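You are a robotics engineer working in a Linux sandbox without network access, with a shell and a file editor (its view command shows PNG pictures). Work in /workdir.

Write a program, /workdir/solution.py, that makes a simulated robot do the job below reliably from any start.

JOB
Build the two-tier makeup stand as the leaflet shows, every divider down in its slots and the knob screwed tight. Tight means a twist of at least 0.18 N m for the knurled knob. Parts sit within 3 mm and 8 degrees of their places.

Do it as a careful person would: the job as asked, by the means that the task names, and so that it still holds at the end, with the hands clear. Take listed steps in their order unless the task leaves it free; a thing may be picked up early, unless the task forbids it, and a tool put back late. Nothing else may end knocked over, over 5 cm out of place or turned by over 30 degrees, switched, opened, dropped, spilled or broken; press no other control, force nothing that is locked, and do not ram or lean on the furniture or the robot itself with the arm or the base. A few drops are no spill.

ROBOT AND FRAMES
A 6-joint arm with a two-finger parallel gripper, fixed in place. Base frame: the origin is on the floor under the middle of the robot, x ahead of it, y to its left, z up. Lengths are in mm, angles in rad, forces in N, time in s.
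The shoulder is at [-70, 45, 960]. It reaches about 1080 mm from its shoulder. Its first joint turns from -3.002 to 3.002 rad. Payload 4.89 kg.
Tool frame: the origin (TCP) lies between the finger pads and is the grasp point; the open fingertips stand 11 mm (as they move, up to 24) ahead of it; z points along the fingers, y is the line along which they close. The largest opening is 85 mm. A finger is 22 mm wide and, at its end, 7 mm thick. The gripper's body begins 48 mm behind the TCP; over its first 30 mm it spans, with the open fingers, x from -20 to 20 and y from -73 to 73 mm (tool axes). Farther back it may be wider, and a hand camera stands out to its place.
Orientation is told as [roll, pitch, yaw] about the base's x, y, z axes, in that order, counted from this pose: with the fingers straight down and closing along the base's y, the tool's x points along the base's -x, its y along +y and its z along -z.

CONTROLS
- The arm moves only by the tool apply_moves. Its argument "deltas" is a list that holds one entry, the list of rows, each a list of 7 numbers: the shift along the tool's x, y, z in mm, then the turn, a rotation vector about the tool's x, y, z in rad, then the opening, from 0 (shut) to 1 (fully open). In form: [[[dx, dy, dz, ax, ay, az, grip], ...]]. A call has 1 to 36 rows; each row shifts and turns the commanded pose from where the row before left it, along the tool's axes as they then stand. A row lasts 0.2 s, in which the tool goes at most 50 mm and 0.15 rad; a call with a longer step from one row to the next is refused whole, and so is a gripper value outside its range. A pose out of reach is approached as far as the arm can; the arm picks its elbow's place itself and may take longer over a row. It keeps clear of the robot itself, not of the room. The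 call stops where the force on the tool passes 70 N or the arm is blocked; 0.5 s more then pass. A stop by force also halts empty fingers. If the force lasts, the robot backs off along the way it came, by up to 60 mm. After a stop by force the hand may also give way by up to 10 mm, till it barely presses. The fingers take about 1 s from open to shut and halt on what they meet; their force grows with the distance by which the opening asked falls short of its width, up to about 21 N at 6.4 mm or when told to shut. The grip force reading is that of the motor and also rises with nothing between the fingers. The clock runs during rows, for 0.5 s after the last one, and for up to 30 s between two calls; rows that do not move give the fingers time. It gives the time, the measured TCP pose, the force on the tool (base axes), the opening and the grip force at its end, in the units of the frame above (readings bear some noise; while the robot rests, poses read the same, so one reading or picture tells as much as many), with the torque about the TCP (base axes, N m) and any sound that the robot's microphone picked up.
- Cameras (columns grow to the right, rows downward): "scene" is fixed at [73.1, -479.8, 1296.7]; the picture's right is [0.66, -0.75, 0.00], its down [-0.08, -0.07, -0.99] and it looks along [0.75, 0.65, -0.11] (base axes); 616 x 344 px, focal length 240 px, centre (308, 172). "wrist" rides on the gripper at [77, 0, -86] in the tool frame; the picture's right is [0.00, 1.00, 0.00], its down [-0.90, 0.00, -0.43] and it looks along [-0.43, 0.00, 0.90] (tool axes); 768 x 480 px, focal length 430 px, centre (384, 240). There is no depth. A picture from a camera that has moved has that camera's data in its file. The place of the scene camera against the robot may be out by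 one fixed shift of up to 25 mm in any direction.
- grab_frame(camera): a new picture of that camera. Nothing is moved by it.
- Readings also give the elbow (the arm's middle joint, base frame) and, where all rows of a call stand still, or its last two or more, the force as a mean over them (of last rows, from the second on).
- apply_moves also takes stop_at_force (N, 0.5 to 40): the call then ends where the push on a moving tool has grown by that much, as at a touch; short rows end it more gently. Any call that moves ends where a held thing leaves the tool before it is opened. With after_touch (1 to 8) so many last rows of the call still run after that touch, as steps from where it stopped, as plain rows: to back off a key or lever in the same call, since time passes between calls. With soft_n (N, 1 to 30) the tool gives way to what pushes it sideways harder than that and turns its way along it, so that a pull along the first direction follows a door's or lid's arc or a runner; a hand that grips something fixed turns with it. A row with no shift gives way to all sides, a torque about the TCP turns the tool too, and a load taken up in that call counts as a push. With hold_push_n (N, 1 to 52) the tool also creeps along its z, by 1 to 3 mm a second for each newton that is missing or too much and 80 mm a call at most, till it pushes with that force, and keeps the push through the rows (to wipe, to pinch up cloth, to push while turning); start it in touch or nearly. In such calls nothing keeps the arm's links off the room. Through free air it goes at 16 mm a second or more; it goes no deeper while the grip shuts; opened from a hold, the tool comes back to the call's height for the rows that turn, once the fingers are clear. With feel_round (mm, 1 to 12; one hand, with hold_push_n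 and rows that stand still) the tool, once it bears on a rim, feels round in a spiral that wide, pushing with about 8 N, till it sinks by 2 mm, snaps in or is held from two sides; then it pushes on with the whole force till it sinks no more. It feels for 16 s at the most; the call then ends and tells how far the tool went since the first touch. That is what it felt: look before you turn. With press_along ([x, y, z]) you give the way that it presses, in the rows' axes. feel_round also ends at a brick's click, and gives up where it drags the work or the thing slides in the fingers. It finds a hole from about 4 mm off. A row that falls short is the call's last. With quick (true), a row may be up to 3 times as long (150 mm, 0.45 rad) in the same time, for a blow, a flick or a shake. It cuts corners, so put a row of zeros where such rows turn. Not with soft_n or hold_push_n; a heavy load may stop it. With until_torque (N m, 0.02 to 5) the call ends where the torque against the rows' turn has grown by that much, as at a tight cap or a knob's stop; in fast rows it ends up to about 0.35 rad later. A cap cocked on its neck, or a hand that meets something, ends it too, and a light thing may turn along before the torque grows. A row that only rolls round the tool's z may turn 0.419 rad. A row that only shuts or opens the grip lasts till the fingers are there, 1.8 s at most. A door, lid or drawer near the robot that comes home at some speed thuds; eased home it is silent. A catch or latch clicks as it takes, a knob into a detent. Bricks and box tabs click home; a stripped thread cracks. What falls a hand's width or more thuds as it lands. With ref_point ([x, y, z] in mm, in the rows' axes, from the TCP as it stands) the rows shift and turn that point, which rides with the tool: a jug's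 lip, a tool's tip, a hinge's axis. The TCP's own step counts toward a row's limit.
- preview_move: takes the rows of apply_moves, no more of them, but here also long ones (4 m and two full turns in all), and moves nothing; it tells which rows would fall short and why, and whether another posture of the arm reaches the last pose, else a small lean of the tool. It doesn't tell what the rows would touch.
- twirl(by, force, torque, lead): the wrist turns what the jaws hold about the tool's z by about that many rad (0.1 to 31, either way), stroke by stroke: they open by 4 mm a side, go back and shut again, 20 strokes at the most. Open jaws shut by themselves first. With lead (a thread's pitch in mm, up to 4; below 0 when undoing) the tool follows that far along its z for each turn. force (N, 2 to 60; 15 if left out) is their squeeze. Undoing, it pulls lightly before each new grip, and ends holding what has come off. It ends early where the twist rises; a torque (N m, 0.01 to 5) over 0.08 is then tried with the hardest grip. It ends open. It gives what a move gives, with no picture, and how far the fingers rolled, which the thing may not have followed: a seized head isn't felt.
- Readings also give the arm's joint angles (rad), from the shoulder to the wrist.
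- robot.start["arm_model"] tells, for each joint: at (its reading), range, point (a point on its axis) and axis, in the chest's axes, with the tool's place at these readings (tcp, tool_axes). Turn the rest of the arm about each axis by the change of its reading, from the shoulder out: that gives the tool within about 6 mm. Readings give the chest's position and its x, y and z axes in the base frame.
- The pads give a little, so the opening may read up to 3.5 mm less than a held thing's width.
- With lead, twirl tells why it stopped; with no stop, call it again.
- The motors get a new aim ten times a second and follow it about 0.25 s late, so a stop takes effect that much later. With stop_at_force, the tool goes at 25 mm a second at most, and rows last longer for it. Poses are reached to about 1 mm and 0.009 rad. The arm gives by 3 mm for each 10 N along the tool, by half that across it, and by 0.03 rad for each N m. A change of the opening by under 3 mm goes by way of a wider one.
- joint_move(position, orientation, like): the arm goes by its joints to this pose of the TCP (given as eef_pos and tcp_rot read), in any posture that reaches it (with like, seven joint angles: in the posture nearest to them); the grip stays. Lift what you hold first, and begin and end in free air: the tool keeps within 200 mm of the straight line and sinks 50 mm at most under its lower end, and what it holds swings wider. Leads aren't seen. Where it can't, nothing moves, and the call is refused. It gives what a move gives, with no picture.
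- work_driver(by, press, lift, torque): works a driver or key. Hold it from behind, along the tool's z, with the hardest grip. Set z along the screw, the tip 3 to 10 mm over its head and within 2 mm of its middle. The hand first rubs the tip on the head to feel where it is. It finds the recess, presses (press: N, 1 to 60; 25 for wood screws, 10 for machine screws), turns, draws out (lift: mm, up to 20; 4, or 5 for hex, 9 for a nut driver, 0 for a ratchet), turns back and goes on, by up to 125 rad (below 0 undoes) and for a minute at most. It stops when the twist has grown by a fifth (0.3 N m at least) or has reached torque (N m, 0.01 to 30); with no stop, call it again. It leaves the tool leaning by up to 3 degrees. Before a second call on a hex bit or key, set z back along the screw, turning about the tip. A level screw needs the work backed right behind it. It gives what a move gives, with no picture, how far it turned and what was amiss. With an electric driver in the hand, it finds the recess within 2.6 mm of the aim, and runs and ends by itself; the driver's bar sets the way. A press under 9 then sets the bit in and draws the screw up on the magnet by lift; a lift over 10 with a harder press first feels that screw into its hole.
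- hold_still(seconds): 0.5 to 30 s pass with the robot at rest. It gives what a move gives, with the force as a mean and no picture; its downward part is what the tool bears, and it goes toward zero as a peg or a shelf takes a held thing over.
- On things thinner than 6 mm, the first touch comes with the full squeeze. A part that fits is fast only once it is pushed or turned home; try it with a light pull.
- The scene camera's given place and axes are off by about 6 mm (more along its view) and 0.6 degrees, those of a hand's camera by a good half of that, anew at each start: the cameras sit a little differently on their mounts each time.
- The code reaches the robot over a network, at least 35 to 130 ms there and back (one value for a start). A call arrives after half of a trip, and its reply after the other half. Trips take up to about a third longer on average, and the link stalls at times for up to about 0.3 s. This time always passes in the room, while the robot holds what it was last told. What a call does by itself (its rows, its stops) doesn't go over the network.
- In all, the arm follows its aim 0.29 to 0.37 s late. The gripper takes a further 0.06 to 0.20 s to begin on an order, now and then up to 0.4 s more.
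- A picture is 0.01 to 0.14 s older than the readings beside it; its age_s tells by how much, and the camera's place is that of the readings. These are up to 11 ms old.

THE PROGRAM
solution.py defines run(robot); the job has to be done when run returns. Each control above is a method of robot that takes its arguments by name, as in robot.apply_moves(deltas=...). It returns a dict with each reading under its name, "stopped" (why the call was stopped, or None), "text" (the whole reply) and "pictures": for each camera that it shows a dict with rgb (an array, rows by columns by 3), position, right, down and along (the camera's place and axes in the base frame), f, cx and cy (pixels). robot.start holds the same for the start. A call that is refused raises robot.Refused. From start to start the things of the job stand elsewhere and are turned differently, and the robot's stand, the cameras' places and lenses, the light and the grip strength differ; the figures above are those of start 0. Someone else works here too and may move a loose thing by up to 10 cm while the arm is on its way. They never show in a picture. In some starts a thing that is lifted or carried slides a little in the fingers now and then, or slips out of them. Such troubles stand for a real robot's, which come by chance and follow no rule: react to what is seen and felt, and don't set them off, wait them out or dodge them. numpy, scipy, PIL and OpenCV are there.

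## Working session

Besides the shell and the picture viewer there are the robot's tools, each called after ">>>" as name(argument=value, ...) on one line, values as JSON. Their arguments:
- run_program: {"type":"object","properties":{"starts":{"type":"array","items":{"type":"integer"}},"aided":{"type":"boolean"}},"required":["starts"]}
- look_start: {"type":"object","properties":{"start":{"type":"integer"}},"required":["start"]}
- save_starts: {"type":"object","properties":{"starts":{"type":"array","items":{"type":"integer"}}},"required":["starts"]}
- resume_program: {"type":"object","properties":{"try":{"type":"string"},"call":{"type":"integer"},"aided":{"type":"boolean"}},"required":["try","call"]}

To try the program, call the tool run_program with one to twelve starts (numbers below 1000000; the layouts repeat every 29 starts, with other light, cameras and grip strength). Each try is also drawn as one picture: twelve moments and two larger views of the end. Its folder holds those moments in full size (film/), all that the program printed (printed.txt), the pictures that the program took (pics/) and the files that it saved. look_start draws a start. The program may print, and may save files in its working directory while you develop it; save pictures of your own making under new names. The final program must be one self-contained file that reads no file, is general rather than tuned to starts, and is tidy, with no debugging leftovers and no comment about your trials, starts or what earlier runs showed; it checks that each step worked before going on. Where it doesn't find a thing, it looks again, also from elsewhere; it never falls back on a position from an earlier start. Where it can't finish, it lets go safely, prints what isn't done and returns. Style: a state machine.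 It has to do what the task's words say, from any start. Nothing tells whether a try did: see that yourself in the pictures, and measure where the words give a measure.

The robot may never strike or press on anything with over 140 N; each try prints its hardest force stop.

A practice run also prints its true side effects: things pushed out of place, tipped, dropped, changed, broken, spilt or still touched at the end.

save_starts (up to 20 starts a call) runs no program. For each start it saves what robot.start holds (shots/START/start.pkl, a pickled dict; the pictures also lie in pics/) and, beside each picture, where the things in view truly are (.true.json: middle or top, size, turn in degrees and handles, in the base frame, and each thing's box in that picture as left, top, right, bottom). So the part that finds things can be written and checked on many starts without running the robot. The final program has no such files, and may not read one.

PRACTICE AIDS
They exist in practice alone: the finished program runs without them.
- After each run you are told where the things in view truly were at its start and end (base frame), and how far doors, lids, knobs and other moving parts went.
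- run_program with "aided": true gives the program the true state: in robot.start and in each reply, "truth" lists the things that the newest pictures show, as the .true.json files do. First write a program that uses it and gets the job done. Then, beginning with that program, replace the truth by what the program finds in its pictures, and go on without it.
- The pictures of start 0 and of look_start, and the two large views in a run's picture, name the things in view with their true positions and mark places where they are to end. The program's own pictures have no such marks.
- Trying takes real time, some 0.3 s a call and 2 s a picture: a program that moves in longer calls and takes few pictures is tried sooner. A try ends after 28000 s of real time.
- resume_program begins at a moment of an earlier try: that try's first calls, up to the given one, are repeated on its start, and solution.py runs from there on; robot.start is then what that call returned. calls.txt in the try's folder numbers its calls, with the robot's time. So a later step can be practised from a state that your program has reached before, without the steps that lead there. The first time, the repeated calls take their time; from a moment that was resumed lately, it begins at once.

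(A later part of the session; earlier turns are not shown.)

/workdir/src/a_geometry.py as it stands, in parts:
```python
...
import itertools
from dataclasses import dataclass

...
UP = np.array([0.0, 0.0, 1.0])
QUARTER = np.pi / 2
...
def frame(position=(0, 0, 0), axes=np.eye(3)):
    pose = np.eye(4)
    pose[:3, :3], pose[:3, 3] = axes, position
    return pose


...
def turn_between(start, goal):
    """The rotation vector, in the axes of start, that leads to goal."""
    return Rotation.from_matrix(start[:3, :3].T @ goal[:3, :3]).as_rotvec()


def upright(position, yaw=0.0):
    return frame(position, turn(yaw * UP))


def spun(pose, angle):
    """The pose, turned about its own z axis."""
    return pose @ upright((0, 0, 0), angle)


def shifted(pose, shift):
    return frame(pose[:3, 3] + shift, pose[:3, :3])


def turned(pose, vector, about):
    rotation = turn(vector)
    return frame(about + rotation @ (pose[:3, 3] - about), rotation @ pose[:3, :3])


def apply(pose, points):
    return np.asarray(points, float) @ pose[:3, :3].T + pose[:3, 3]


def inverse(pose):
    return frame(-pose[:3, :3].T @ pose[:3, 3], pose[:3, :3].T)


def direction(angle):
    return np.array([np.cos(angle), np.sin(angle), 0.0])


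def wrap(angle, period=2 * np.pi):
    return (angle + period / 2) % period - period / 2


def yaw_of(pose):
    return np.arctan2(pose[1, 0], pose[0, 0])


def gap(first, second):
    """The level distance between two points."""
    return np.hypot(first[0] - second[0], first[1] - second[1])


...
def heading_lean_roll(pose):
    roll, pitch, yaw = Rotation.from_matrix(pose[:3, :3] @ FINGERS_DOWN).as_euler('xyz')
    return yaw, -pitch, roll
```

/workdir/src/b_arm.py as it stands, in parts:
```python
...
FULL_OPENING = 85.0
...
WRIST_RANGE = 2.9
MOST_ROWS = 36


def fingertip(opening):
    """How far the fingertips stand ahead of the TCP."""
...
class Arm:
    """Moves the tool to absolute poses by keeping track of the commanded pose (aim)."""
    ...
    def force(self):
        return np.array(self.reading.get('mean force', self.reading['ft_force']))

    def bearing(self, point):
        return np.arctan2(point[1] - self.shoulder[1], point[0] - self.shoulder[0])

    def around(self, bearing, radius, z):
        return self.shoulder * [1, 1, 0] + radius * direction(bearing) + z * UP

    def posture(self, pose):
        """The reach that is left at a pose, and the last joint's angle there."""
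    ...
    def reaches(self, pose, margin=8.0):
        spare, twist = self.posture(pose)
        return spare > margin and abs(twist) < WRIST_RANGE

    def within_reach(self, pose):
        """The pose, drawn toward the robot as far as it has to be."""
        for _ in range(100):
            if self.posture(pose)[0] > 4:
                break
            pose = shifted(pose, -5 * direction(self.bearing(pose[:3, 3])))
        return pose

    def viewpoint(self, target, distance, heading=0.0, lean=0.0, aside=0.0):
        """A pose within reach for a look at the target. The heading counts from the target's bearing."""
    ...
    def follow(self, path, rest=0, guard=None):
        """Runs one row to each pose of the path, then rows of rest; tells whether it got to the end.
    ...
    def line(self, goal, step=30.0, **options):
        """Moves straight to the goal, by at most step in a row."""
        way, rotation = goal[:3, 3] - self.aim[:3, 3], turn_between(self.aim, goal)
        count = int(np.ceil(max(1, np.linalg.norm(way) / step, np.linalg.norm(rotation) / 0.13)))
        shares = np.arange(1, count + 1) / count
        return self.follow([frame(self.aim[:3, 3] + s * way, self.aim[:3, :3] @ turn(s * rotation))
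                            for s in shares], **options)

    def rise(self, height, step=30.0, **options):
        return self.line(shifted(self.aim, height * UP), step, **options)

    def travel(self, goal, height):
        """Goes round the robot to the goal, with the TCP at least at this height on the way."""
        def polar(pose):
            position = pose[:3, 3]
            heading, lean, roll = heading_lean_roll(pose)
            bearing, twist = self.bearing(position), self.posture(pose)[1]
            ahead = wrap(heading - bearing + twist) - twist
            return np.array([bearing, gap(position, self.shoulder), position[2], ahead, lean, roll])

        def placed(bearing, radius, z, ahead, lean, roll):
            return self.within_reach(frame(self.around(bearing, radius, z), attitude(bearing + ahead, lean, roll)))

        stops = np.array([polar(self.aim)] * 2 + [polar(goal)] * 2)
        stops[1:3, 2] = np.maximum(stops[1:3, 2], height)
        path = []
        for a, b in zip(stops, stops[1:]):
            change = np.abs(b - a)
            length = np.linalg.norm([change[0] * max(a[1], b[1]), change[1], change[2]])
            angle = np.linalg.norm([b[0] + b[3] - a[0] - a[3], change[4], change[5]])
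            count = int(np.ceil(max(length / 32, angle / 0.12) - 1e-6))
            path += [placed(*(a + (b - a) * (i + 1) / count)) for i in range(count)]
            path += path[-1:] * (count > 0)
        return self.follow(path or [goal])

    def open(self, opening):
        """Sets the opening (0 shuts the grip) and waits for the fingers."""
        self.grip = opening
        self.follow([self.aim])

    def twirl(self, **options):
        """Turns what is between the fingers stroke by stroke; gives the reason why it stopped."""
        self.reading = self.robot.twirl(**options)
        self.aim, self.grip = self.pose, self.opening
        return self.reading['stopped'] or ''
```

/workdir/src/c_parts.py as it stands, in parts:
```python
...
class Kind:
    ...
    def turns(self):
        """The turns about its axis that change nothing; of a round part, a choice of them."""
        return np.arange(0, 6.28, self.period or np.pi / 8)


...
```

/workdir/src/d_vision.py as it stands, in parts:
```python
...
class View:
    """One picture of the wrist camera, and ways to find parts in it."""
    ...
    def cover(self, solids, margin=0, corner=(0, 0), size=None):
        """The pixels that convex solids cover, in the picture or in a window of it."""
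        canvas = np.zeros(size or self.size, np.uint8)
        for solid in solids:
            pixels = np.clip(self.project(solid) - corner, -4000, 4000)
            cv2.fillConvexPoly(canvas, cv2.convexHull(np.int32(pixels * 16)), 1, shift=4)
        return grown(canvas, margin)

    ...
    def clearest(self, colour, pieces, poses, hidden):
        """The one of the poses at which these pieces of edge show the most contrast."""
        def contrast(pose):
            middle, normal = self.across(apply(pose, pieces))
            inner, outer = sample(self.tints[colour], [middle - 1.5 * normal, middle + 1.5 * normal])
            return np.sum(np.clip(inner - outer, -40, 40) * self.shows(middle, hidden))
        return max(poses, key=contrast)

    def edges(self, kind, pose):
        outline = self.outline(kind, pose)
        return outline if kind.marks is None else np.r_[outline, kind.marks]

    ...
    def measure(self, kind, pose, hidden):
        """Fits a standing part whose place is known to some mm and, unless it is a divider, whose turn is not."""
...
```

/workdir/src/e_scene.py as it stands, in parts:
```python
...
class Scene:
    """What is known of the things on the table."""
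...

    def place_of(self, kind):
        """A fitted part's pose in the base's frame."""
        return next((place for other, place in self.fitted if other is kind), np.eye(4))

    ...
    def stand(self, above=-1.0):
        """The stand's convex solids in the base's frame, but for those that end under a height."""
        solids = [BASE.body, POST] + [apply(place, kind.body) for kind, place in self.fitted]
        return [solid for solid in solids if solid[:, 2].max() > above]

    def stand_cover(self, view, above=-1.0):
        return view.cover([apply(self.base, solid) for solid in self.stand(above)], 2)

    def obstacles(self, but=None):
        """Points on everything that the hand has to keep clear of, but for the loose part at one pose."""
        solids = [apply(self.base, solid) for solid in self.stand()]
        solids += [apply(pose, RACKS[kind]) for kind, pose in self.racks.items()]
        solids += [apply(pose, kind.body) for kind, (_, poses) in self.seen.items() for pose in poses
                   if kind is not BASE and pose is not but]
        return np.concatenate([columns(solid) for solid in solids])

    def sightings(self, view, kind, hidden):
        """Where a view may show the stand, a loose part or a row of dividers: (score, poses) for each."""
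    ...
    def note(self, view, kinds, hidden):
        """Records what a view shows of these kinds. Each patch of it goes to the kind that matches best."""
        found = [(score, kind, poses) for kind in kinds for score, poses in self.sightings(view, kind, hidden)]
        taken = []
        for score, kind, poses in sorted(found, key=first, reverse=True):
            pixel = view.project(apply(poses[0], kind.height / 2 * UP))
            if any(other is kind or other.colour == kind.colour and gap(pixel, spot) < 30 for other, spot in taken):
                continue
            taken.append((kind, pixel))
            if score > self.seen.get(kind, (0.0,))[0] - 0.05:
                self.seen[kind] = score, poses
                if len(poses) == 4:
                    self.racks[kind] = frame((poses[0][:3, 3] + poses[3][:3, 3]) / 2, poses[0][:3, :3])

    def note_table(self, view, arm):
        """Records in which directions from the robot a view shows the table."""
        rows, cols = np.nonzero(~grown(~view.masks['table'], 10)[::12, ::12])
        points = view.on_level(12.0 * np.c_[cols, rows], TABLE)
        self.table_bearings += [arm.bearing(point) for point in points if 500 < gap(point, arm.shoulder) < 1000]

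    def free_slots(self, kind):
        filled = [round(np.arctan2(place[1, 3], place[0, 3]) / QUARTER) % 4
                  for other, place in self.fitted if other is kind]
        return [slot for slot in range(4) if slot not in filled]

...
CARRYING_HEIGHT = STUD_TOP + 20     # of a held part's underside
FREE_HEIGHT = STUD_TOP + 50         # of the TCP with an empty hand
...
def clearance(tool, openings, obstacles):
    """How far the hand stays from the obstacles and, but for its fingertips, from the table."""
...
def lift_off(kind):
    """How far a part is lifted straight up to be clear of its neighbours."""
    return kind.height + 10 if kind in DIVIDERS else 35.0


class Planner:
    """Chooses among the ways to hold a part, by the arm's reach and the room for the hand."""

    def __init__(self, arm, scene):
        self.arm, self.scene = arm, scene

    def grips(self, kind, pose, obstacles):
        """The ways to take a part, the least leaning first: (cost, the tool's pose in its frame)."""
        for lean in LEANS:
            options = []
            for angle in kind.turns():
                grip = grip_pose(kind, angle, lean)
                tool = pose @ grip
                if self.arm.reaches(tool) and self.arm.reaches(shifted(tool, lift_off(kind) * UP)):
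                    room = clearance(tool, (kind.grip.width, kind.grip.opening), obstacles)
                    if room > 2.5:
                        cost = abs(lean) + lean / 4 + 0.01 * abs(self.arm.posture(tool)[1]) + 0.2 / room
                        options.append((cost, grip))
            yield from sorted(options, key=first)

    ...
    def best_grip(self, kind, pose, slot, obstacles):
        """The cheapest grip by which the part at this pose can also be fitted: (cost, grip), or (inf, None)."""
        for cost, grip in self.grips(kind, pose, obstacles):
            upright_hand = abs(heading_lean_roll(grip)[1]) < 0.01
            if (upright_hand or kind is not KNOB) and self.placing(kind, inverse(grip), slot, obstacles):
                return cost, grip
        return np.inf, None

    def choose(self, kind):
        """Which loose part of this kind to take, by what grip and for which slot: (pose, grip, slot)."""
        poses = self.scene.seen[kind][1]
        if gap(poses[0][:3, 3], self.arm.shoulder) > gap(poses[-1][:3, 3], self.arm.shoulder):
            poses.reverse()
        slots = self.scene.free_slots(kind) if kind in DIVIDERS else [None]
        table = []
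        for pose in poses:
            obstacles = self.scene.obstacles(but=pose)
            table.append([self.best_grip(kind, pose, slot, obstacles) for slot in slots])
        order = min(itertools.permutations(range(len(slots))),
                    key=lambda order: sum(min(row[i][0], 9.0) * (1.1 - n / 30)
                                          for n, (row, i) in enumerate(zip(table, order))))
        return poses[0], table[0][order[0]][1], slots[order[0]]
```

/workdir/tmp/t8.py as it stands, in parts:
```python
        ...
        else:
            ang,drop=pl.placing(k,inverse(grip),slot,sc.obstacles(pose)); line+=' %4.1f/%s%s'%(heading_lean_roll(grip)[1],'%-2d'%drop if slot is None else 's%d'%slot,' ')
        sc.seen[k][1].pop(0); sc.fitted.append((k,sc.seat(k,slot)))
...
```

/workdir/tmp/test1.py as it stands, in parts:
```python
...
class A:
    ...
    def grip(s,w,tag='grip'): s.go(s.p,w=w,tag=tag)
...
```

```bash
cd /workdir && sed -n '/^def run/,$p' runs/012_start13/solution.py; cut -c1-220 runs/012_start13/log.txt | head -60; sed -n '/^def run/,$p' runs/013_start13/solution.py; grep -v truth runs/011_start10/log.txt | cut -c1-200 | tail -52
```

```text
def run(robot):
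    a=A(robot); T=a.T
    B=np.array([504.,551,0]); K=np.array([165.,726,0])
    def fix(p,tag=''):
        for i in range(4):
            e=a.pose()[0]-p
            if np.abs(e[:2]).max()<0.4: break
            a.p=a.p+e*0.7*[1,1,0]; a.go(p,step=1,hold=1)
        a.pr(tag,'fixed',a.pose()[0]-p,i)
    z=748+tip(30)
    a.over(K,0.7,940,w=50); a.z(z+40); a.z(z+5,step=5);a.z(z,step=1); fix(K+[0,0,z]); a.grip(0); z0=a.pose()[0][2]-740
    off=K-a.pose()[0]*[1,1,0]
    a.z(z+30,step=5); a.over(B,0.7,z0+900); a.z(z0+885,step=1.5); fix(B-off+[0,0,z0+885]); a.snap('kn_pre'); a.tr('knurled knob')
    for zz in (882,880,878,876,874,872):
        a.z(z0+zz,step=1,hold=3,tag='dn %d'%zz); a.pr('   knob z',a.pose()[0][2]-z0)
        if a.last['mean force'][2]>4: break
    a.snap('kn_seat'); a.tr('knurled knob')
    for i in range(5):
        a.last=robot.twirl(by=[3,6,12,20,20][i],force=15,torque=0.25,lead=1.25);a.pr(a.last['text']);a.snap('tw%d'%i);a.tr('knurled knob');a.tr('stand base')
        if a.last['stopped']:break
 fixed [-0.2   0.5   0.57] 3
570 grip [165.   726.   771.73] err [-0.2   0.5   0.57] F [-0.27, -0.02, 0.29] M [0.02, 0.01, 0.0] w 30.0 35.1 None []
 fixed [0.  0.4 0.1] 0
      truth knurled knob [([504.0, 552.0, 898.0], 8, 0)]
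581 dn 882 [504.  551.  914.3] err [-0.3  0.9  0.6] F [0.35, 0.3, -0.52] M [-0.02, 0.0, 0.0] w 30.0 34.6 None []
   knob z 882.6
583 dn 880 [504.  551.  912.3] err [0.1 0.6 0.7] F [1.84, -1.1, -0.11] M [0.01, -0.06, 0.01] w 30.0 35.5 None []
   knob z 880.7
584 dn 878 [504.  551.  910.3] err [0.1 0.6 2.7] F [1.93, -2.18, 4.12] M [0.0, 0.03, 0.0] w 30.0 34.8 None []
   knob z 880.7
      truth knurled knob [([504.0, 551.0, 893.0], 7, 0)]
clock: 601.5
eef_pos: [503.8, 551.6, 912.1]
tcp_rot: [0.002, 0.0, -0.208]
ft_force: [0.3, 0.2, -0.3]
mean force: [-0.03, -0.11, -0.2]
moment: [0.02, -0.01, -0.02]
opening: 44.7
grasp_force: 0.2
joint angles: [0.702, 0.59, 0.0, 1.398, 1.99, 1.569, 0.909]
elbow: [231.8, 159.3, 1311.5]
chest position: [-0.2, 0.0, 960.0]
chest axes: [[1.0, 0.0, 0.0], [0.0, 1.0, 0.0], [0.0, 0.0, 1.0]]
fingers rolled: 3.002
strokes: 3
      truth knurled knob [([504.0, 551.0, 892.0], -165, 0)]
      truth stand base [([504.0, 551.0, 811.0], 124, 0)]
clock: 631.2
eef_pos: [503.7, 551.6, 911.1]
tcp_rot: [0.002, 0.004, 0.077]
ft_force: [-0.5, 0.4, 0.5]
mean force: [-0.22, 0.12, 0.04]
moment: [0.03, 0.01, 0.02]
opening: 44.7
grasp_force: 0.0
joint angles: [0.702, 0.592, 0.0, 1.398, 1.988, 1.567, 0.625]
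elbow: [237.5, 159.0, 1315.5]
chest position: [-0.2, 0.0, 960.0]
chest axes: [[1.0, 0.0, 0.0], [0.0, 1.0, 0.0], [0.0, 0.0, 1.0]]
fingers rolled: 6.004
strokes: 4
      truth knurled knob [([504.0, 551.0, 891.0], -148, 0)]
      truth stand base [([504.0, 551.0, 811.0], 124, 0)]
clock: 682.7
eef_pos: [504.2, 551.4, 909.2]
tcp_rot: [0.005, 0.009, 0.646]
ft_force: [0.2, 0.7, -0.4]
mean force: [0.11, -0.15, -0.09]
moment: [0.0, 0.0, 0.02]
opening: 44.7
grasp_force: 0.1
joint angles: [0.7, 0.597, 0.0, 1.393, 1.983, 1.566, 0.054]
elbow: [238.1, 158.0, 1311.5]
chest position: [-0.2, 0.0, 960.0]
chest axes: [[1.0, 0.0, 0.0], [0.0, 1.0, 0.0], [0.0, 0.0, 1.0]]
fingers rolled: 12.008
strokes: 6
      truth knurled knob [([504.0, 551.0, 889.0], -116, 0)]
      truth stand base [([504.0, 551.0, 811.0], 124, 0)]
clock: 756.3
def run(robot):
    a=A(robot); T=a.T; a.g=45/85
    a.z(904,step=1); a.grip(0); a.snap('g')
    for i in range(26):
        a.last=robot.apply_moves(deltas=[[[0,0,0,0,0,0.02,0]]+[[0]*7]*2])
        if i%3==2: a.snap('s')
        a.pr(i,a.last['tcp_rot'],a.last['moment'],a.last['mean force'],a.last['opening'],[round(np.degrees(T[n][0][1])) for n in ('knurled knob','stand base','top disc','upper tier')],[l for l in a.last['text'].split('\n') if 'sound' in l or 'hear' in l])
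    a.p,a.R=a.pose(); a.grip(45)
    for tq in (0.3,0.4,0.6):
        a.last=robot.twirl(by=1.5,force=15,torque=tq,lead=1.25);a.snap('s');a.pr(tq,a.last['text'].split('grasp_force')[1][-200:],[round(np.degrees(T[n][0][1])) for n in ('knurled knob','stand base','top disc','upper tier')])
332 over [488.   446.   917.92] err [ 0.3   0.   -0.12] F [0.01, 0.14, -0.62] M [-0.01, 0.0, 0.0] w 37.3 34.3 None []
338 sh in [488.   446.   873.92] err [ 0.    0.   -0.52] F [-0.14, 0.79, -0.47] M [0.0, -0.04, 0.02] w 37.3 34.1 None []
340 sh seat [488.   446.   864.92] err [0.1  0.   1.98] F [-0.5, 0.7, 0.9] M [0.01, 0.0, 0.01] w 37.3 34.3 stopped in row 10: the force on the tool changed by as much as was asked; the commanded pose 
seat 833.9831867860837
342 grip [488.  446.  866.9] err [0.1 0.  0. ] F [-0.2, 0.17, -0.12] M [0.01, -0.02, 0.03] w 52.3 0.0 None []
345 grip [488. 446. 940.] err [-1.   0.5 -1.1] F [0.12, 0.05, -0.13] M [0.01, 0.0, 0.02] w 85.2 0.0 None []
364 sd0 down [759.82 337.38 790.39] err [-0.42 -0.68  0.21] F [-0.05, 0.19, -0.15] M [0.02, 0.01, 0.01] w 22.5 0.2 None []
365 grip [759.82 337.38 790.39] err [-0.32 -0.68  0.21] F [-0.07, -0.14, -0.14] M [-0.01, -0.01, 0.01] w 4.2 30.8 None []
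368 lifted [759.82 337.38 810.39] err [ 0.08 -0.58 -0.29] F [0.05, -0.02, -0.4] M [0.0, 0.02, 0.0] w 4.2 31.0 None []
377 over [522.55 426.85 911.39] err [ 0.05  0.45 -0.59] F [-0.04, 0.19, -0.16] M [-0.05, 0.03, 0.02] w 4.2 30.8 None []
   try 0 lat 0.51 -> -0.18 rad -0.64 z -3.39 [0.01, -0.47, 0.13] [-0.01, -0.01, -0.01]
382 mid [522.55 426.85 885.39] err [-0.05  0.55 -0.49] F [0.12, -0.09, 0.0] M [0.02, -0.01, 0.01] w 4.2 30.7 None []
386 seat [522.55 426.85 864.39] err [ 0.25 -0.25  1.91] F [-0.36, -0.37, 3.99] M [0.01, 0.12, -0.02] w 4.2 30.9 None []
floor 821.9128063066331
388 grip [522.55 426.85 864.39] err [ 0.25 -0.25  2.01] F [-0.07, 0.14, 0.26] M [0.01, 0.04, 0.03] w 17.9 0.1 None []
402 sd1 down [788.82 316.38 790.39] err [-0.02 -0.78  0.21] F [-0.12, 0.22, -0.07] M [0.01, -0.02, -0.01] w 22.1 0.0 None []
404 grip [788.82 316.38 790.39] err [-0.02 -0.78  0.21] F [0.18, 0.0, 0.04] M [0.0, -0.01, 0.0] w 3.9 31.0 None []
407 lifted [788.82 316.38 810.39] err [-0.82 -0.58 -0.49] F [-0.06, -0.15, -0.23] M [0.0, -0.03, 0.0] w 3.9 31.3 None []
415 over [507.15 480.55 911.39] err [-0.25 -0.55 -0.59] F [-0.24, 0.14, -0.16] M [0.01, 0.0, 0.02] w 3.9 31.2 None []
   try 0 lat 0.03 -> -0.39 rad -0.18 z -3.59 [0.05, 0.17, -0.26] [-0.04, 0.03, 0.04]
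421 mid [507.15 480.55 885.39] err [ 0.45 -0.25 -1.09] F [0.01, -0.07, -0.33] M [-0.02, 0.01, 0.01] w 3.9 31.2 None []
425 seat [507.15 480.55 864.39] err [0.75 0.05 2.01] F [1.47, -0.5, 5.13] M [0.01, 0.0, 0.01] w 3.9 31.3 stopped in row 16: the force on the tool changed by as much as was asked; the commanded pose no
floor 822.0128063066331
426 grip [507.15 480.55 866.4 ] err [0.75 0.05 0.  ] F [0.04, 0.09, 0.21] M [0.01, -0.01, -0.01] w 18.0 0.1 None []
440 sd2 down [820.18 298.62 790.39] err [-0.38 -2.82  0.01] F [-0.03, 0.05, 0.05] M [0.01, -0.01, -0.01] w 22.1 0.1 None []
442 grip [820.18 298.62 790.39] err [-1.28 -3.22 -0.19] F [0.07, 0.11, -0.12] M [-0.04, 0.01, 0.01] w 4.1 31.3 None []
444 lifted [820.18 298.62 810.39] err [-1.18 -3.22  0.41] F [0.2, -0.28, -0.38] M [-0.02, -0.02, 0.01] w 4.1 30.8 None []
453 over [453.45 465.15 911.39] err [ 1.35  0.65 -0.69] F [-0.01, -0.12, -0.14] M [-0.01, 0.0, -0.02] w 4.1 31.4 None []
456  [453.45 465.15 906.39] err [1.15 0.65 2.11] F [-0.9, 0.3, 0.0] M [0.0, -0.02, 0.01] w 4.1 31.1 stopped in row 4: the force on the tool changed by as much as was asked; the commanded pose now lies
   try 0 lat 1.09 -> 1.12 rad -0.69 z -0.89 [-0.9, 0.3, 0.0] [0.0, -0.02, 0.01]
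460  [453.69 465.59 906.39] err [0.51 1.31 1.91] F [0.1, 0.3, 0.9] M [-0.02, 0.02, 0.02] w 4.1 31.0 stopped in row 5: the force on the tool changed by as much as was asked; the commanded pose now lies
   try 0.5 lat 1.04 -> 1.89 rad 0.19 z -1.09 [0.1, 0.3, 0.9] [-0.02, 0.02, 0.02]
464  [453.21 464.71 906.39] err [0.69 0.79 2.11] F [-0.52, 0.12, 3.17] M [0.01, 0.02, 0.0] w 4.1 31.3 stopped in row 7: the force on the tool changed by as much as was asked; the commanded pose now li
   try -0.5 lat 0.26 -> 0.52 rad -0.22 z -0.89 [-0.52, 0.12, 3.17] [0.01, 0.02, 0.0]
467  [453.94 466.02 906.39] err [0.66 0.98 2.11] F [0.5, 0.7, 0.4] M [-0.03, -0.02, 0.01] w 4.1 31.2 stopped in row 5: the force on the tool changed by as much as was asked; the commanded pose now lie
   try 1 lat 2.17 -> 2.17 rad -0.11 z -0.89 [0.5, 0.7, 0.4] [-0.03, -0.02, 0.01]
471  [452.97 464.28 906.39] err [-0.07  0.52  2.01] F [0.0, 0.4, 0.2] M [-0.03, 0.0, -0.03] w 4.1 31.0 stopped in row 5: the force on the tool changed by as much as was asked; the commanded pose now l
   try -1 lat 0.53 -> -0.57 rad 0.31 z -0.99 [0.0, 0.4, 0.2] [-0.03, 0.0, -0.03]
475  [453.45 465.15 906.39] err [0.45 0.05 2.21] F [0.5, -0.4, -0.1] M [0.02, 0.03, -0.04] w 4.1 30.7 stopped in row 6: the force on the tool changed by as much as was asked; the commanded pose now li
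   try 0 lat 0.47 -> 0.26 rad -0.37 z -0.79 [0.5, -0.4, -0.1] [0.02, 0.03, -0.04]
479  [453.69 465.59 906.39] err [0.21 0.81 2.01] F [0.3, 0.3, 0.1] M [0.02, -0.04, 0.0] w 4.1 31.6 stopped in row 6: the force on the tool changed by as much as was asked; the commanded pose now lies 
   try 0.5 lat 0.48 -> 1.31 rad 0.21 z -0.99 [0.3, 0.3, 0.1] [0.02, -0.04, 0.0]
482  [453.21 464.71 906.39] err [0.09 0.19 2.01] F [0.7, -0.2, 0.0] M [0.0, 0.01, -0.01] w 4.1 31.6 stopped in row 5: the force on the tool changed by as much as was asked; the commanded pose now lies
   try -0.5 lat -0.60 -> -0.29 rad 0.01 z -0.99 [0.7, -0.2, 0.0] [0.0, 0.01, -0.01]
486  [453.94 466.02 906.39] err [-0.04  0.08  2.21] F [-0.7, -0.3, 0.2] M [0.0, -0.03, 0.0] w 4.1 31.3 stopped in row 6: the force on the tool changed by as much as was asked; the commanded pose now l
   try 1 lat 1.13 -> 1.05 rad 0.07 z -0.79 [-0.7, -0.3, 0.2] [0.0, -0.03, 0.0]
490  [452.97 464.28 906.39] err [-0.17  0.92  1.91] F [0.7, -0.5, -0.1] M [-0.01, 0.02, 0.02] w 4.1 30.8 stopped in row 5: the force on the tool changed by as much as was asked; the commanded pose now
   try -1 lat -0.33 -> -0.27 rad 0.59 z -1.09 [0.7, -0.5, -0.1] [-0.01, 0.02, 0.02]
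494  [453.45 465.15 906.39] err [0.45 0.15 2.21] F [-0.6, 0.4, -0.1] M [-0.02, -0.01, -0.01] w 4.1 31.2 stopped in row 6: the force on the tool changed by as much as was asked; the commanded pose now 
   try 0 lat 0.14 -> 0.35 rad -0.32 z -0.79 [-0.6, 0.4, -0.1] [-0.02, -0.01, -0.01]
497  [453.45 465.15 906.39] err [0.65 0.35 2.11] F [-0.4, 0.1, 0.1] M [0.02, -0.02, 0.01] w 4.1 30.7 stopped in row 5: the force on the tool changed by as much as was asked; the commanded pose now lie
   try 0 lat 0.39 -> 0.62 rad -0.40 z -0.89 [-0.4, 0.1, 0.1] [0.02, -0.02, 0.01]
```

```bash
cd /workdir && rm src/t_collect.py && python3 - <<'E'
import re
def sub(path, old, new):
    s=open(path).read(); assert s.count(old)==1,(path,old,s.count(old)); open(path,'w').write(s.replace(old,new))
sub('src/b_arm.py','''    def travel(self, goal, height):''','''    def feel(self, depth):
        """Lowers the tool by depth in short steps, giving way sideways; tells whether nothing bore it up."""
        count = int(np.ceil(depth / 1.5))
        for _ in range(count):
            give = np.clip(0.1 * self.force, -0.4, 0.4) * [1, 1, 0]
            self.line(shifted(self.aim, give - depth / count * UP), rest=3)
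            if self.force[2] > BEARING:
                return False
        return True

    def sink(self, depth, step=4.0):
        """Lowers the tool by depth, past whatever only brushes it; tells whether it got there."""
        floor = self.aim[2, 3] - depth
        while self.aim[2, 3] > floor + 0.1:
            if not self.rise(floor - self.aim[2, 3], step, guard=TOUCH):
                if not self.feel(min(self.aim[2, 3] - floor, 4.5)):
                    return False
        return True

    def ease(self):
        """Takes the push off what the tool bears on."""
        self.rise(GIVE * max(self.force[2], 0.0))

    def travel(self, goal, height):''')
sub('src/b_arm.py','''MOST_ROWS = 36
''','''MOST_ROWS = 36
TOUCH, BEARING = 6.0, 2.0   # the forces that stop a move, and that show the tool to rest on something
GIVE = 0.45                 # mm for each N that the tool pushes down
''')
sub('src/e_scene.py','''    def obstacles(self, but=None):
        """Points on everything that the hand has to keep clear of, but for the loose part at one pose."""''','''    def obstacles(self, but=()):
        """Points on everything that the hand has to keep clear of, but for the loose parts at these poses."""''')
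sub('src/e_scene.py','''if kind is not BASE and pose is not but]''','''if kind is not BASE and not any(pose is other for other in but)]''')
sub('src/e_scene.py','''        for pose in poses:
            obstacles = self.scene.obstacles(but=pose)
''','''        for index, pose in enumerate(poses):
            obstacles = self.scene.obstacles(but=poses[:index + 1])
''')
sub('src/e_scene.py','''                if len(poses) == 4:
                    self.racks[kind] = frame((poses[0][:3, 3] + poses[3][:3, 3]) / 2, poses[0][:3, :3])
''','''                if kind in DIVIDERS:
                    self.note_rack(kind, poses)

    def note_rack(self, kind, poses):
        """Records a rack's pose. Its dividers fill one end of it."""
        options = [poses[0] @ frame((0, 1.5 * RACK_PITCH, 0)), poses[-1] @ frame((0, -1.5 * RACK_PITCH, 0))]
        last = self.racks.get(kind, options[0])
        self.racks[kind] = min(options, key=lambda pose: gap(pose[:3, 3], last[:3, 3]))

    def track(self, view, hidden):
        """Measures the stand anew, also if it has been moved; tells whether the view shows it."""
        tray, last = self.tray(), self.base
        place = self.place_of(tray)
        top = place[2, 3] + tray.height + 1

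        def refit(base):
            self.base = base
            pose, share = view.fit(tray, base @ place, (1.5, 1.5, 0, 0, 0, 0.01), hidden | self.stand_cover(view, top))
            self.base = pose @ inverse(place) if share > 0.65 else last
            return share > 0.65

        def rough(sighting):
            return view.measure(tray, spun(sighting, yaw_of(last)) @ place, hidden)[0] @ inverse(place)

        return refit(last) or any(refit(rough(poses[0])) for _, poses in self.sightings(view, BASE, hidden))
''')
sub('src/e_scene.py','''    def place_of(self, kind):''','''    def loose(self):
        """The kinds of which parts are still to be fitted."""
        return list(dict.fromkeys(LEAFLET[len(self.fitted):]))

    def place_of(self, kind):''')
open('src/e_scene.py','a').write('''
    def resting_place(self, kind, held):
        """The tool's pose for setting a part down where the hand can take it again from straight above."""
        obstacles = self.scene.obstacles()
        options = []
        for place in self.scene.vacated:
            room = np.hypot(*(obstacles - place)[:, :2].T).min() - kind.radius
            for angle in kind.turns():
                tool = upright(place, angle) @ inverse(held)
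                if self.arm.reaches(shifted(tool, 50 * UP)) and self.arm.reaches(shifted(tool, 0 * UP)):
                    if clearance(tool, (kind.grip.opening,), obstacles) > 5:
                        cost = abs(gap(place, self.arm.shoulder) - 650) / 10 - min(room, 70)
                        options.append((cost + abs(self.arm.posture(tool)[1]), tool))
        return min(options, key=first)[1] if options else None
''')
E
sed -i 's/sc.obstacles(pose))/sc.obstacles([pose]))/' tmp/t8.py
cat > src/f_job.py <<'E'


# ----------------------------------------------------------------------- job

SURVEY_RINGS = ((540, 1210), (700, 1160), (440, 1160))  # the camera's distance from the shoulder, and its height
SURVEY_STEP = 0.35
CALIBRATION_VIEWS = ((1.6, 460, 190), (1.7, 235, 0), (0, 460, -190), (-1.6, 460, 190), (-1.7, 235, 0), (0, 235, 0))
NUDGES = (0.0, 0.0, 0.6, -0.6, 1.2, -1.2, 0.0, 1.8, -1.8)   # sideways, from try to try
LEAD_IN = 1.5           # a divider enters the hub's slot this far out from its place
PITCH = 1.25            # of the knob's thread
TIGHT = 0.28            # N m
MOST_VISITS = 12        # to one state for one part


class Stuck(Exception):
    """The job can't go on; the text says why."""


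class Job:
    """The state machine: each state is a method that gives the next state."""

    def __init__(self, robot):
        self.robot = robot
        self.arm = Arm(robot)
        self.scene = Scene()
        self.planner = Planner(self.arm, self.scene)
        self.mount = np.eye(4)      # how the camera sits, against where it is said to be
        self.visits = Counter()
        self.pose = None            # where the next part stands
        self.grip = None            # the tool's pose in its frame, as planned
        self.held = None            # its pose in the tool's frame, while it is held
        self.slot = None            # which of the four slots a divider goes into
        self.angle = 0.0            # the part's turn on its seat
        self.drop = 0.0             # how far over its seat it is let go
        self.misses = 0             # how often it has failed to go in

    def run(self):
        state = self.survey
        try:
            while state:
                self.visits[state] += 1
                if self.visits[state] > MOST_VISITS:
                    raise Stuck(f'the step "{state.__name__}" keeps failing')
                state = state()
        except (Stuck, self.robot.Refused) as reason:
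            self.give_up(reason)

    @property
    def kind(self):
        return LEAFLET[len(self.scene.fitted)]

    # Looking.

    def look(self):
        """Takes a picture, which also tells exactly where the tool is."""
        view = View(self.robot.grab_frame(camera='wrist')['pictures']['wrist'], self.mount, self.arm.opening)
        self.arm.aim = view.tool
        return view

    def look_from(self, pose):
        self.arm.grip = FULL_OPENING
        self.arm.travel(pose, FREE_HEIGHT)
        return self.look()

    def look_at_stand(self, heading=0.0, distance=235.0):
        top = self.scene.tray().seat + 45
        return self.look_from(self.arm.viewpoint(self.scene.base[:3, 3] * [1, 1, 0] + top * UP, distance, heading))

    def sweep(self, rings):
        """Yields views of the whole table, ring by ring round the robot."""
        arm, bearings = self.arm, self.scene.table_bearings
        for radius, z in rings:
            done = set()
            while steps := set(range(round(min(bearings) / SURVEY_STEP + 1),
                                     round(max(bearings) / SURVEY_STEP))) - done:
                step = min(steps, key=lambda step: abs(step * SURVEY_STEP - arm.bearing(arm.aim[:3, 3])))
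                done.add(step)
                view = self.look_from(arm.viewpoint(arm.around(step * SURVEY_STEP, radius, z), 0, lean=-0.18))
                self.scene.note_table(view, arm)
                yield view

    def steer(self, goal_in, tolerance):
        """Brings the tool to the goal that goal_in finds in each new view; tells whether it found one."""
        for _ in range(4):
            view = self.look()
            goal = goal_in(view)
            if goal is None:
                return False
            error = np.linalg.norm([*(goal - view.tool)[:3, 3] * [1, 1, 0.5], *60 * turn_between(view.tool, goal)])
            if error > tolerance / 2:
                self.arm.line(goal, step=4.0, rest=1, guard=TOUCH if error > 4 else None)
            if error < 2 * tolerance:
                break
        return True

    # States: finding things.

    def survey(self):
        """Looks over the table for the base and all parts."""
        scene = self.scene
        scene.seen.pop(BASE, None)
        scene.table_bearings += [self.arm.bearing(self.arm.aim[:3, 3]) + side for side in (-0.7, 0.7)]
        for ring in SURVEY_RINGS:
            for view in self.sweep([ring]):
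                scene.note(view, [BASE] + scene.loose(), view.fingers)
            if len(scene.seen) > len(scene.loose()):
                break
        if BASE not in scene.seen:
            raise Stuck('the base is nowhere to be seen')
        return self.calibrate_camera

    def calibrate_camera(self):
        """Measures the camera's mount, and the base, from views all round the base."""
        place = self.scene.seen[BASE][1][0][:3, 3]
        views, bases = [], []
        for heading, distance, aside in CALIBRATION_VIEWS:
            view = self.look_from(self.arm.viewpoint(place + 40 * UP, distance, heading, aside=aside))
            found = self.scene.sightings(view, BASE, view.fingers)
            if not found:
                return self.survey
            self.scene.seen[BASE] = max(found, key=first)
            rough = self.scene.seen[BASE][1][0]
            views.append(view)
            bases.append(view.fit(BASE, rough, (8, 8, 8, 0.02, 0.02, 0), view.fingers, (12, 6, 3), marks=False)[0])
            if gap(rough[:3, 3], place) > 25:
                return self.calibrate_camera
            place = rough[:3, 3]
        mount, base, rim_share = calibrate(views, bases)
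        base, share = view.measure(BASE, base, view.fingers)
        if min(rim_share, share) < 0.7:
            return self.calibrate_camera
        self.mount, self.scene.base = mount, base
        return self.locate

    def locate(self):
        """Finds the next part: where it was last seen, else anywhere on the table."""
        if self.kind in self.scene.seen and self.look_closely():
            return self.choose_grip
        for view in self.sweep(SURVEY_RINGS):
            self.scene.note(view, self.scene.loose(), view.fingers)
            if self.kind in self.scene.seen and self.look_closely():
                return self.choose_grip
        raise Stuck(f'no {self.kind.name} is to be seen standing on the table')

    def look_closely(self):
        """Measures the next part from near by, following it if it has been moved; tells whether it is there."""
        kind, scene, arm = self.kind, self.scene, self.arm
        poses = scene.seen.pop(kind)[1]
        for heading, distance in ((0, 280), (0, 280), (1.5, 330), (-1.5, 330)):
            middle = np.mean([pose[:3, 3] for pose in poses], 0)
            if kind in DIVIDERS:
                heading += wrap(yaw_of(poses[0]) + QUARTER / 2 - arm.bearing(middle), QUARTER)
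            view = self.look_from(arm.viewpoint(middle + kind.height / 2 * UP, distance, heading))
            scene.note(view, scene.loose(), view.fingers)
            if kind not in scene.seen:
                continue
            score, poses = scene.seen.pop(kind)
            fits = [view.measure(kind, pose, view.fingers | scene.stand_cover(view)) for pose in poses]
            stayed = gap(np.mean([pose[:3, 3] for pose in poses], 0), middle) < 30
            if stayed and np.mean([share for _, share in fits]) > 0.4:
                scene.seen[kind] = score, [pose for pose, _ in fits]
                return True
        return False

    # States: taking a part.

    def choose_grip(self):
        """Plans a grip by which the part can be fitted, or else one by which it can be brought nearer."""
        self.pose, self.grip, self.slot = self.planner.choose(self.kind)
        if self.grip is None:
            _, self.grip = next(self.planner.grips(self.kind, self.pose, self.scene.obstacles(but=[self.pose])),
                                (None, None))
        if self.grip is None:
            raise Stuck(f'the hand can\'t get at the {self.kind.name}')
        return self.grasp

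    def grasp(self):
        """Goes down round the part, shuts the fingers, and measures how it sits in them."""
        kind, arm = self.kind, self.arm
        hover = kind.height - kind.grip.low + 15
        arm.grip = kind.grip.opening
        arm.travel(shifted(self.pose @ self.grip, hover * UP), FREE_HEIGHT)
        if (self.steer(lambda view: self.over_part(view, hover), 1.0) and arm.sink(hover - 2)
                and self.steer(lambda view: self.over_part(view, 0), 0.5)):
            arm.open(0)
            if self.holds():
                self.measure_hold()
                return self.lift
            arm.open(kind.grip.opening)
        arm.rise(hover, step=8.0)
        return self.locate

    def over_part(self, view, height):
        """The tool's pose at a height over its grip on the part, or None if the part isn't where it was."""
        doubt = 2, 2, 0, 0, 0, 0.03 * bool(self.kind.period)
        pose, share = view.fit(self.kind, self.pose, doubt, view.fingers, (10, 4, 2))
        if share < 0.35:
            return None
        self.pose = pose
        return shifted(pose @ self.grip, height * UP)

    def holds(self):
        return -3.5 < self.arm.opening - self.kind.grip.width < 3

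    def measure_hold(self):
        """Measures the part in the shut fingers, which have drawn it to their middle."""
        kind, view = self.kind, self.look()
        across = view.tool[:3, 1] * [1, 1, 0]
        pose = shifted(self.pose, across * (across @ (view.tool - self.pose)[:3, 3]))
        if kind in DIVIDERS:
            pose = spun(pose, wrap(np.arctan2(across[1], across[0]) + QUARTER - yaw_of(pose), np.pi))
        doubt = (1, 0, 0, 0, 0, 0) if kind in DIVIDERS else (1, 1, 0, 0, 0, 0.02 * bool(kind.period))
        fitted, share = view.fit(kind, pose, doubt, view.fingers)
        self.pose = fitted if share > 0.35 else pose
        self.held = inverse(view.tool) @ self.pose

    def lift(self):
        """Lifts the part clear of its neighbours."""
        kind, scene = self.kind, self.scene
        self.arm.rise(lift_off(kind), step=8.0)
        scene.take(kind, self.pose)
        self.misses = 0
        return self.carry

    def carry(self):
        """Brings the part over its seat."""
        kind, arm = self.kind, self.arm
        placing = self.planner.placing(kind, self.held, self.slot, self.scene.obstacles())
        if placing is None:
            return self.bring_nearer
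        self.angle, self.drop = placing
        goal = self.over_seat(CARRYING_HEIGHT)
        if kind is TIER:
            return self.find_stand
        arm.travel(goal, goal[2, 3])
        return self.align

    def bring_nearer(self):
        """Sets the part down where a grip is possible by which it can be fitted."""
        tool = None if self.kind in DIVIDERS else self.planner.resting_place(self.kind, self.held)
        if tool is None:
            raise Stuck(f'the hand can\'t bring the {self.kind.name} to its seat')
        self.scene.seen[self.kind] = 1.0, [tool @ self.held]
        self.set_down(tool)
        return self.locate

    def set_down(self, tool):
        height = tool[2, 3] + CARRYING_HEIGHT - TABLE
        self.arm.travel(shifted(tool, lift_off(self.kind) * UP), height)
        self.arm.sink(lift_off(self.kind) + 2, step=2.0)
        self.let_go()

    def let_go(self):
        self.arm.ease()
        self.arm.open(self.kind.grip.width + 12)
        self.arm.rise(30, step=6.0)
        self.held = None

    def dropped(self):
        """Starts anew on a part that has left the fingers."""
        self.held = None
        return self.inspect

    # States: fitting a part.

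    def over_seat(self, height):
        """The tool's pose that puts the held part over its seat, with its underside at this height."""
        seat = self.scene.base @ self.scene.seat(self.kind, self.slot)
        nudge = NUDGES[self.misses % len(NUDGES)]
        if self.kind in DIVIDERS:
            seat = seat @ frame((LEAD_IN, nudge, 0))
        else:
            seat = seat @ upright(nudge * direction(self.misses), 0.03 * nudge)
        return shifted(spun(seat, self.angle), (height - self.kind.seat) * UP) @ inverse(self.held)

    def hidden_by_hand(self, view):
        """The pixels that the fingers and the held part cover, even if it has slid down."""
        body = apply(view.tool @ self.held, self.kind.body)
        return view.fingers | view.cover([np.r_[body, body - 8 * UP]], 4)

    def find_stand(self):
        """Measures the stand from beside it, where the held part doesn't hide it."""
        arm, scene = self.arm, self.scene
        for aside, up in ((200, 50), (-200, 50), (0, 120), (280, 170), (-280, 170)):
            goal = self.over_seat(CARRYING_HEIGHT)
            arm.travel(arm.within_reach(shifted(goal, aside * goal[:3, 1] + up * UP)), goal[2, 3])
            if not self.holds():
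                return self.dropped
            last, view = scene.base, self.look()
            if scene.track(view, self.hidden_by_hand(view)):
                if gap(last[:3, 3], scene.base[:3, 3]) > 3:
                    return self.carry
                goal = self.over_seat(CARRYING_HEIGHT)
                arm.travel(goal, goal[2, 3])
                return self.align
        raise Stuck('the stand is no longer to be seen')

    def align(self):
        """Steers the part to just over the post or the hub's slot."""
        kind, arm, scene = self.kind, self.arm, self.scene
        if not self.holds():
            return self.dropped
        last, view = scene.base, self.look()
        if kind is not TIER and not scene.track(view, self.hidden_by_hand(view)):
            return self.find_stand
        if gap(last[:3, 3], scene.base[:3, 3]) > 3:
            return self.carry
        self.measure_slide(view)
        arm.line(self.over_seat(CARRYING_HEIGHT), step=4.0)
        arm.sink(CARRYING_HEIGHT - entry(kind) - 10, step=5.0)
        self.steer(lambda view: self.over_seat(entry(kind) + 10), 0.3)
        return self.insert

    def measure_slide(self, view):
        """Finds how far the part has slid down in the fingers."""
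        kind, pose = self.kind, view.tool @ self.held
        if kind.colour != 'white':
            poses = [shifted(pose, -slide * UP) for slide in np.arange(-2, 16, 0.25)]
            self.held = inverse(view.tool) @ view.clearest(kind.colour, view.edges(kind, pose), poses, view.fingers)

    def underside(self):
        return (self.arm.aim @ self.held)[2, 3]

    def sink_to(self, height, step=4.0):
        return self.arm.sink(self.underside() - height, step)

    def insert(self):
        """Lowers the part onto its seat; if it catches on the way, lifts it for another try."""
        kind, arm = self.kind, self.arm
        if kind in DIVIDERS:
            outward = (self.scene.base @ self.scene.seat(kind, self.slot))[:3, 0]
            if self.sink_to(entry(kind) + 3, 1.0) and arm.feel(7.5):
                arm.line(shifted(arm.aim, -LEAD_IN * outward))
                if self.sink_to(kind.seat + 22):
                    self.sink_to(kind.seat + (self.drop or -5), 1.5)
        elif self.sink_to(max(POST_TOP - 10, kind.seat + 3), 1.5) and self.sink_to(kind.seat + self.drop + 12):
            self.sink_to(kind.seat + (self.drop or -5), 1.5)
        if not self.holds():
            return self.dropped
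        if self.underside() < kind.seat + self.drop + (14 if kind is KNOB else 9):
            return self.start_thread if kind is KNOB else self.release
        return self.withdraw

    def withdraw(self):
        self.misses += 1
        self.arm.rise(CARRYING_HEIGHT - self.underside(), step=6.0)
        return self.carry

    def release(self):
        self.let_go()
        return self.inspect

    def start_thread(self):
        """Turns the knob without letting go, and tries with a light pull whether its thread has taken."""
        arm = self.arm
        start, axis = arm.aim, (arm.aim @ self.held)[:3, 3]
        angles = np.arange(0.1, WRIST_RANGE - 0.5 - arm.posture(start)[1], 0.12)
        arm.follow([shifted(turned(start, -angle * UP, axis), -angle * PITCH / 2 / np.pi * UP) for angle in angles],
                   rest=3)
        arm.ease()
        arm.rise(1.6, rest=3)
        if arm.force[2] > -BEARING:
            return self.withdraw
        arm.rise(-1.6)
        return self.tighten

    def tighten(self):
        """Screws the knob down, until it has twice in a row resisted with the full torque."""
        arm, stops = self.arm, 0
        self.held = None
        for _ in range(8):
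            reason = arm.twirl(by=15, force=15, torque=TIGHT, lead=PITCH)
            stops = stops + 1 if 'torque asked for' in reason else 0
            if stops == 2 or 'nothing' in reason:
                break
        arm.open(KNOB.grip.opening)
        arm.rise(40, step=6.0)
        if stops < 2:
            raise Stuck('the knob doesn\'t get tight')
        return self.inspect

    def inspect(self):
        """Checks in a picture that the part is on its seat, and goes on to the next."""
        kind, scene = self.kind, self.scene
        for heading, distance in ((0, 235), (0.8, 235), (0, 400), (0, 235)):
            if kind in DIVIDERS:
                seat = scene.base @ scene.seat(kind, self.slot)
                heading += wrap(yaw_of(seat) + QUARTER - self.arm.bearing(seat[:3, 3]), np.pi)
            view = self.look_at_stand(heading, distance)
            if scene.confirm(view, kind, self.slot):
                self.visits.clear()
                return self.locate if scene.loose() else self.finish
        raise Stuck(f'the {kind.name} isn\'t on its seat')

    def finish(self):
        print('The stand is built and its knob is tight.')

    def give_up(self, reason):
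        """Puts back what is in the hand, and says what isn't done."""
        if self.held is not None and self.holds():
            self.set_down(self.pose @ inverse(self.held))
        self.arm.rise(max(FREE_HEIGHT - self.arm.aim[2, 3], 0.0))
        left = ', '.join(f'{self.scene.left(kind)} x {kind.name}' for kind in self.scene.loose())
        print(f'Stopped: {reason}. Not fitted: {left}. The knob is not tight.')


def run(robot):
    Job(robot).run()
E
python3 - <<'E'
def sub(path, old, new):
    s=open(path).read(); assert s.count(old)==1,(path,old,s.count(old)); open(path,'w').write(s.replace(old,new))
sub('/workdir/src/a_geometry.py','from dataclasses','from collections import Counter\nfrom dataclasses')
sub('/workdir/src/e_scene.py','''    def free_slots(self, kind):''','''    def take(self, kind, pose):
        """Records that the loose part at this pose has been taken away."""
        score, poses = self.seen.pop(kind)
        if kind not in DIVIDERS:
            self.vacated.append(pose[:3, 3])
        elif len(poses) > 1:
            self.seen[kind] = score, poses[1:]

    def confirm(self, view, kind, slot):
        """Records a part as fitted if the view shows it on its seat; tells whether it does."""
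        fitted = self.fitted
        self.fitted = fitted + [(kind, self.seat(kind, slot))]
        shown = self.track(view, view.fingers)
        self.fitted = fitted
        if not shown:
            return False
        seat = self.base @ self.seat(kind, slot)
        if kind in DIVIDERS:
            pose, share = view.fit(kind, seat, (0.5, 0.3, 3, 0, 0.04, 0), view.fingers | self.stand_cover(view, kind.seat - TABLE + 20))
        else:
            pose, share = view.fit(kind, seat, (0.3, 0.3, 3, 0, 0, 0.03 * bool(kind.period)), view.fingers)
        if share < 0.4 or np.abs(apply(pose, kind.body) - apply(seat, kind.body))[:, 2].max() > 2.5:
            return False
        self.fitted = fitted + [(kind, inverse(self.base) @ upright(np.r_[pose[:2, 3], kind.seat], yaw_of(pose)))]
        return True

    def free_slots(self, kind):''')
sub('/workdir/src/e_scene.py','''class Planner:''','''def entry(kind):
    """The height at which a part's underside meets the stand."""
    return DIVIDERS[kind][0].seat + DIVIDERS[kind][0].height if kind in DIVIDERS else STUD_TOP


class Planner:''')
sub('/workdir/src/e_scene.py','''        options = []
        for angle in kind.turns():
            tool = self.scene.base''','''        if kind is KNOB and abs(heading_lean_roll(inverse(held))[1]) > 0.05:
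            return None
        options = []
        for angle in kind.turns():
            tool = self.scene.base''')
sub('/workdir/src/e_scene.py','''            upright_hand = abs(heading_lean_roll(grip)[1]) < 0.01
            if (upright_hand or kind is not KNOB) and self.placing(kind, inverse(grip), slot, obstacles):''','''            if self.placing(kind, inverse(grip), slot, obstacles):''')
E
cat > src/z_dev.py <<'E'


# ---- development wrapper (not part of the final file)
import time, traceback, pickle, os, sys
np.set_printoptions(precision=2, suppress=True, linewidth=200)
_LOG = open('log.txt', 'w')
_S = dict(clock=0.0, truth=[], pics=0, job=None)
def log(*a): print('%6.1f' % _S['clock'], *a, file=_LOG, flush=True)
def P(p): return 'None' if p is None else '[%.1f %.1f %.1f y%.1f]' % (*p[:3, 3], np.degrees(yaw_of(p)))
_NAMES = {'base': 'stand base', 'knob': 'knurled knob'}
def truth_near(kind, pose):
    c = apply(pose, kind.height / 2 * UP)
    ts = [t for t in _S['truth'] if t['name'] == _NAMES.get(kind.name, kind.name)]
    if not ts: return ''
    t = min(ts, key=lambda t: np.linalg.norm(np.array(t['centre']) - c))
    d = c - t['centre']
    if kind is BASE: d[2] = 0
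    return 'err(%.1f %.1f %.1f y%.1f t%s)' % (*d, np.degrees(wrap(yaw_of(pose) - np.radians(t['yaw']), kind.period)) if kind.period else 0, t.get('tilt'))
class Spy:
    def __init__(s, robot): s._r = robot; s.start = robot.start; s.Refused = robot.Refused; s.n = 0
    def __getattr__(s, name):
        f = getattr(s._r, name)
        def call(**kw):
            r = f(**kw); s.n += 1; _S['n'] = s.n
            _S['clock'] = r.get('clock', _S['clock'])
            if name == 'grab_frame':
                _S['truth'] = r.get('truth', []); _S['pics'] += 1
            elif name == 'twirl': log('   #%d twirl' % s.n, r['eef_pos'], r.get('fingers rolled'), r['stopped'])
            elif r.get('stopped'): log('   #%d stop' % s.n, r['eef_pos'], r['ft_force'], r['stopped'][:60])
            for l in r['text'].split('\n'):
                if 'sound' in l or 'hear' in l: log('   #%d' % s.n, l)
            return r
        return call
def wrapm(cls, name, after):
    f = getattr(cls, name)
    def g(self, *a, **k):
        r = f(self, *a, **k); after(self, r, *a, **k); return r
    g.__name__ = name; setattr(cls, name, g)
def _state(name):
    f = getattr(Job, name)
    def g(self):
        log('#%d p%d' % (_S.get('n', 0), _S['pics']), name.upper(), self.kind.name if self.scene.loose() else '', 'w%.1f' % self.arm.opening,
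            'under %.1f' % self.underside() if self.held is not None else '', 'F', self.arm.force)
        pickle.dump(dict(state=name, mount=self.mount, base=self.scene.base, fitted=[(k.name, p) for k, p in self.scene.fitted],
             seen={k.name: v for k, v in self.scene.seen.items()}, racks={k.name: v for k, v in self.scene.racks.items()}, vacated=self.scene.vacated,
             bearings=self.scene.table_bearings, aim=self.arm.aim, armgrip=self.arm.grip, n=_S.get('n', 0), pics=_S['pics'], opening=self.arm.opening,
             own={k: v for k, v in vars(self).items() if k in ('pose', 'grip', 'held', 'slot', 'angle', 'drop', 'misses')}), _STATES); _STATES.flush()
        return f(self)
    g.__name__ = name; setattr(Job, name, g)
_STATES = open('states.pkl', 'wb')
for _n in 'survey calibrate_camera locate choose_grip grasp lift carry bring_nearer dropped find_stand align insert withdraw release start_thread tighten inspect finish'.split():
    if hasattr(Job, _n): _state(_n)
wrapm(View, 'fit', lambda s, r, kind, pose, *a, **k: log('      p%d fit' % _S['pics'], kind.name, P(r[0]), 'share %.2f' % r[1], 'd', (r[0] - pose)[:3, 3], '%.1f' % np.degrees(wrap(yaw_of(r[0]) - yaw_of(pose))), truth_near(kind, r[0])))
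wrapm(Scene, 'sightings', lambda s, r, view, kind, hidden: r and log('      p%d see' % _S['pics'], kind.name, [('%.2f' % sc, P(ps[0]), truth_near(kind, ps[0])) for sc, ps in r]))
wrapm(Job, 'choose_grip', lambda s, r: log('   grip lean %.2f slot' % heading_lean_roll(s.grip)[1], s.slot))
wrapm(Job, 'measure_hold', lambda s, r: log('   held', (s.held - inverse(s.grip))[:3, 3], turn_between(s.held, inverse(s.grip))))
_ms = Job.measure_slide
def _measure_slide(self, view):
    h = view.tool @ self.held; _ms(self, view); log('   slide %.1f' % (h - view.tool @ self.held)[2, 3], truth_near(self.kind, view.tool @ self.held))
Job.measure_slide = _measure_slide
_st = Job.steer
def _steer(self, goal_in, tolerance):
    def g(view):
        goal = goal_in(view)
        log('      steer', None if goal is None else ((goal - view.tool)[:3, 3], 1000 * turn_between(view.tool, goal)))
        return goal
    return _st(self, g, tolerance)
Job.steer = _steer
wrapm(Arm, 'feel', lambda s, r, depth: log('      feel %.1f' % depth, r, 'aim z %.1f' % s.aim[2, 3], s.force, s.reading['moment']))
_cal = calibrate
def calibrate(views, bases):
    r = _cal(views, bases); log('   mount', r[0][:3, 3], 1000 * turn_between(np.eye(4), r[0]), 'share %.2f' % r[2]); return r
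wrapm(Job, 'give_up', lambda s, r, reason: log('GAVE UP', reason))
def run(robot):
    t = time.time()
    try:
        Job(Spy(robot)).run()
    except Exception:
        log('CRASH', traceback.format_exc())
    log('END real %.0f cpu %.0f pics %d' % (time.time() - t, time.process_time(), _S['pics']))
E
cat > mk.sh <<'E'
#!/bin/sh
# dev build; "sh mk.sh final" leaves the wrapper out
cd /workdir
if [ "$1" = final ]; then cat src/[a-f]_*.py > solution.py; else cat src/[a-f]_*.py src/z_dev.py > solution.py; fi
python3 -m py_compile solution.py && rm -rf __pycache__ && wc -l solution.py
E
sh mk.sh; cd tmp; python3 t8.py | grep NONE
```

```text
1413 solution.py
 1 -0.0/14  -0.0/s0  -0.0/s1  -0.0/s2  -0.0/s3  -0.0/0   -0.0/0   -0.0/s0  -0.0/s1  -0.0/s2  -0.0/s3  -0.0/0    NONE    1s
 3 -0.0/14     ?        ?        ?        ?     -0.0/0   -0.0/0   -0.0/s0  -0.0/s1  -0.0/s2  -0.0/s3  -0.0/0    NONE    2s
 9 -0.0/14  -0.0/s1  -0.0/s2  -0.1/s0  -0.0/s3  -0.0/0   -0.0/0   -0.0/s1  -0.0/s2  -0.0/s3  -0.1/s0  -0.0/0    NONE    1s
15 -0.0/14  -0.0/s0  -0.0/s1  -0.0/s2  -0.0/s3  -0.0/0   -0.0/0    0.1/s0   0.1/s1   0.1/s2   0.1/s3  -0.0/0    NONE    1s
22 -0.0/14  -0.0/s0  -0.0/s1  -0.0/s2  -0.0/s3  -0.0/0   -0.0/0   -0.0/s0  -0.0/s1  -0.0/s2  -0.0/s3  -0.0/0    NONE    1s
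```

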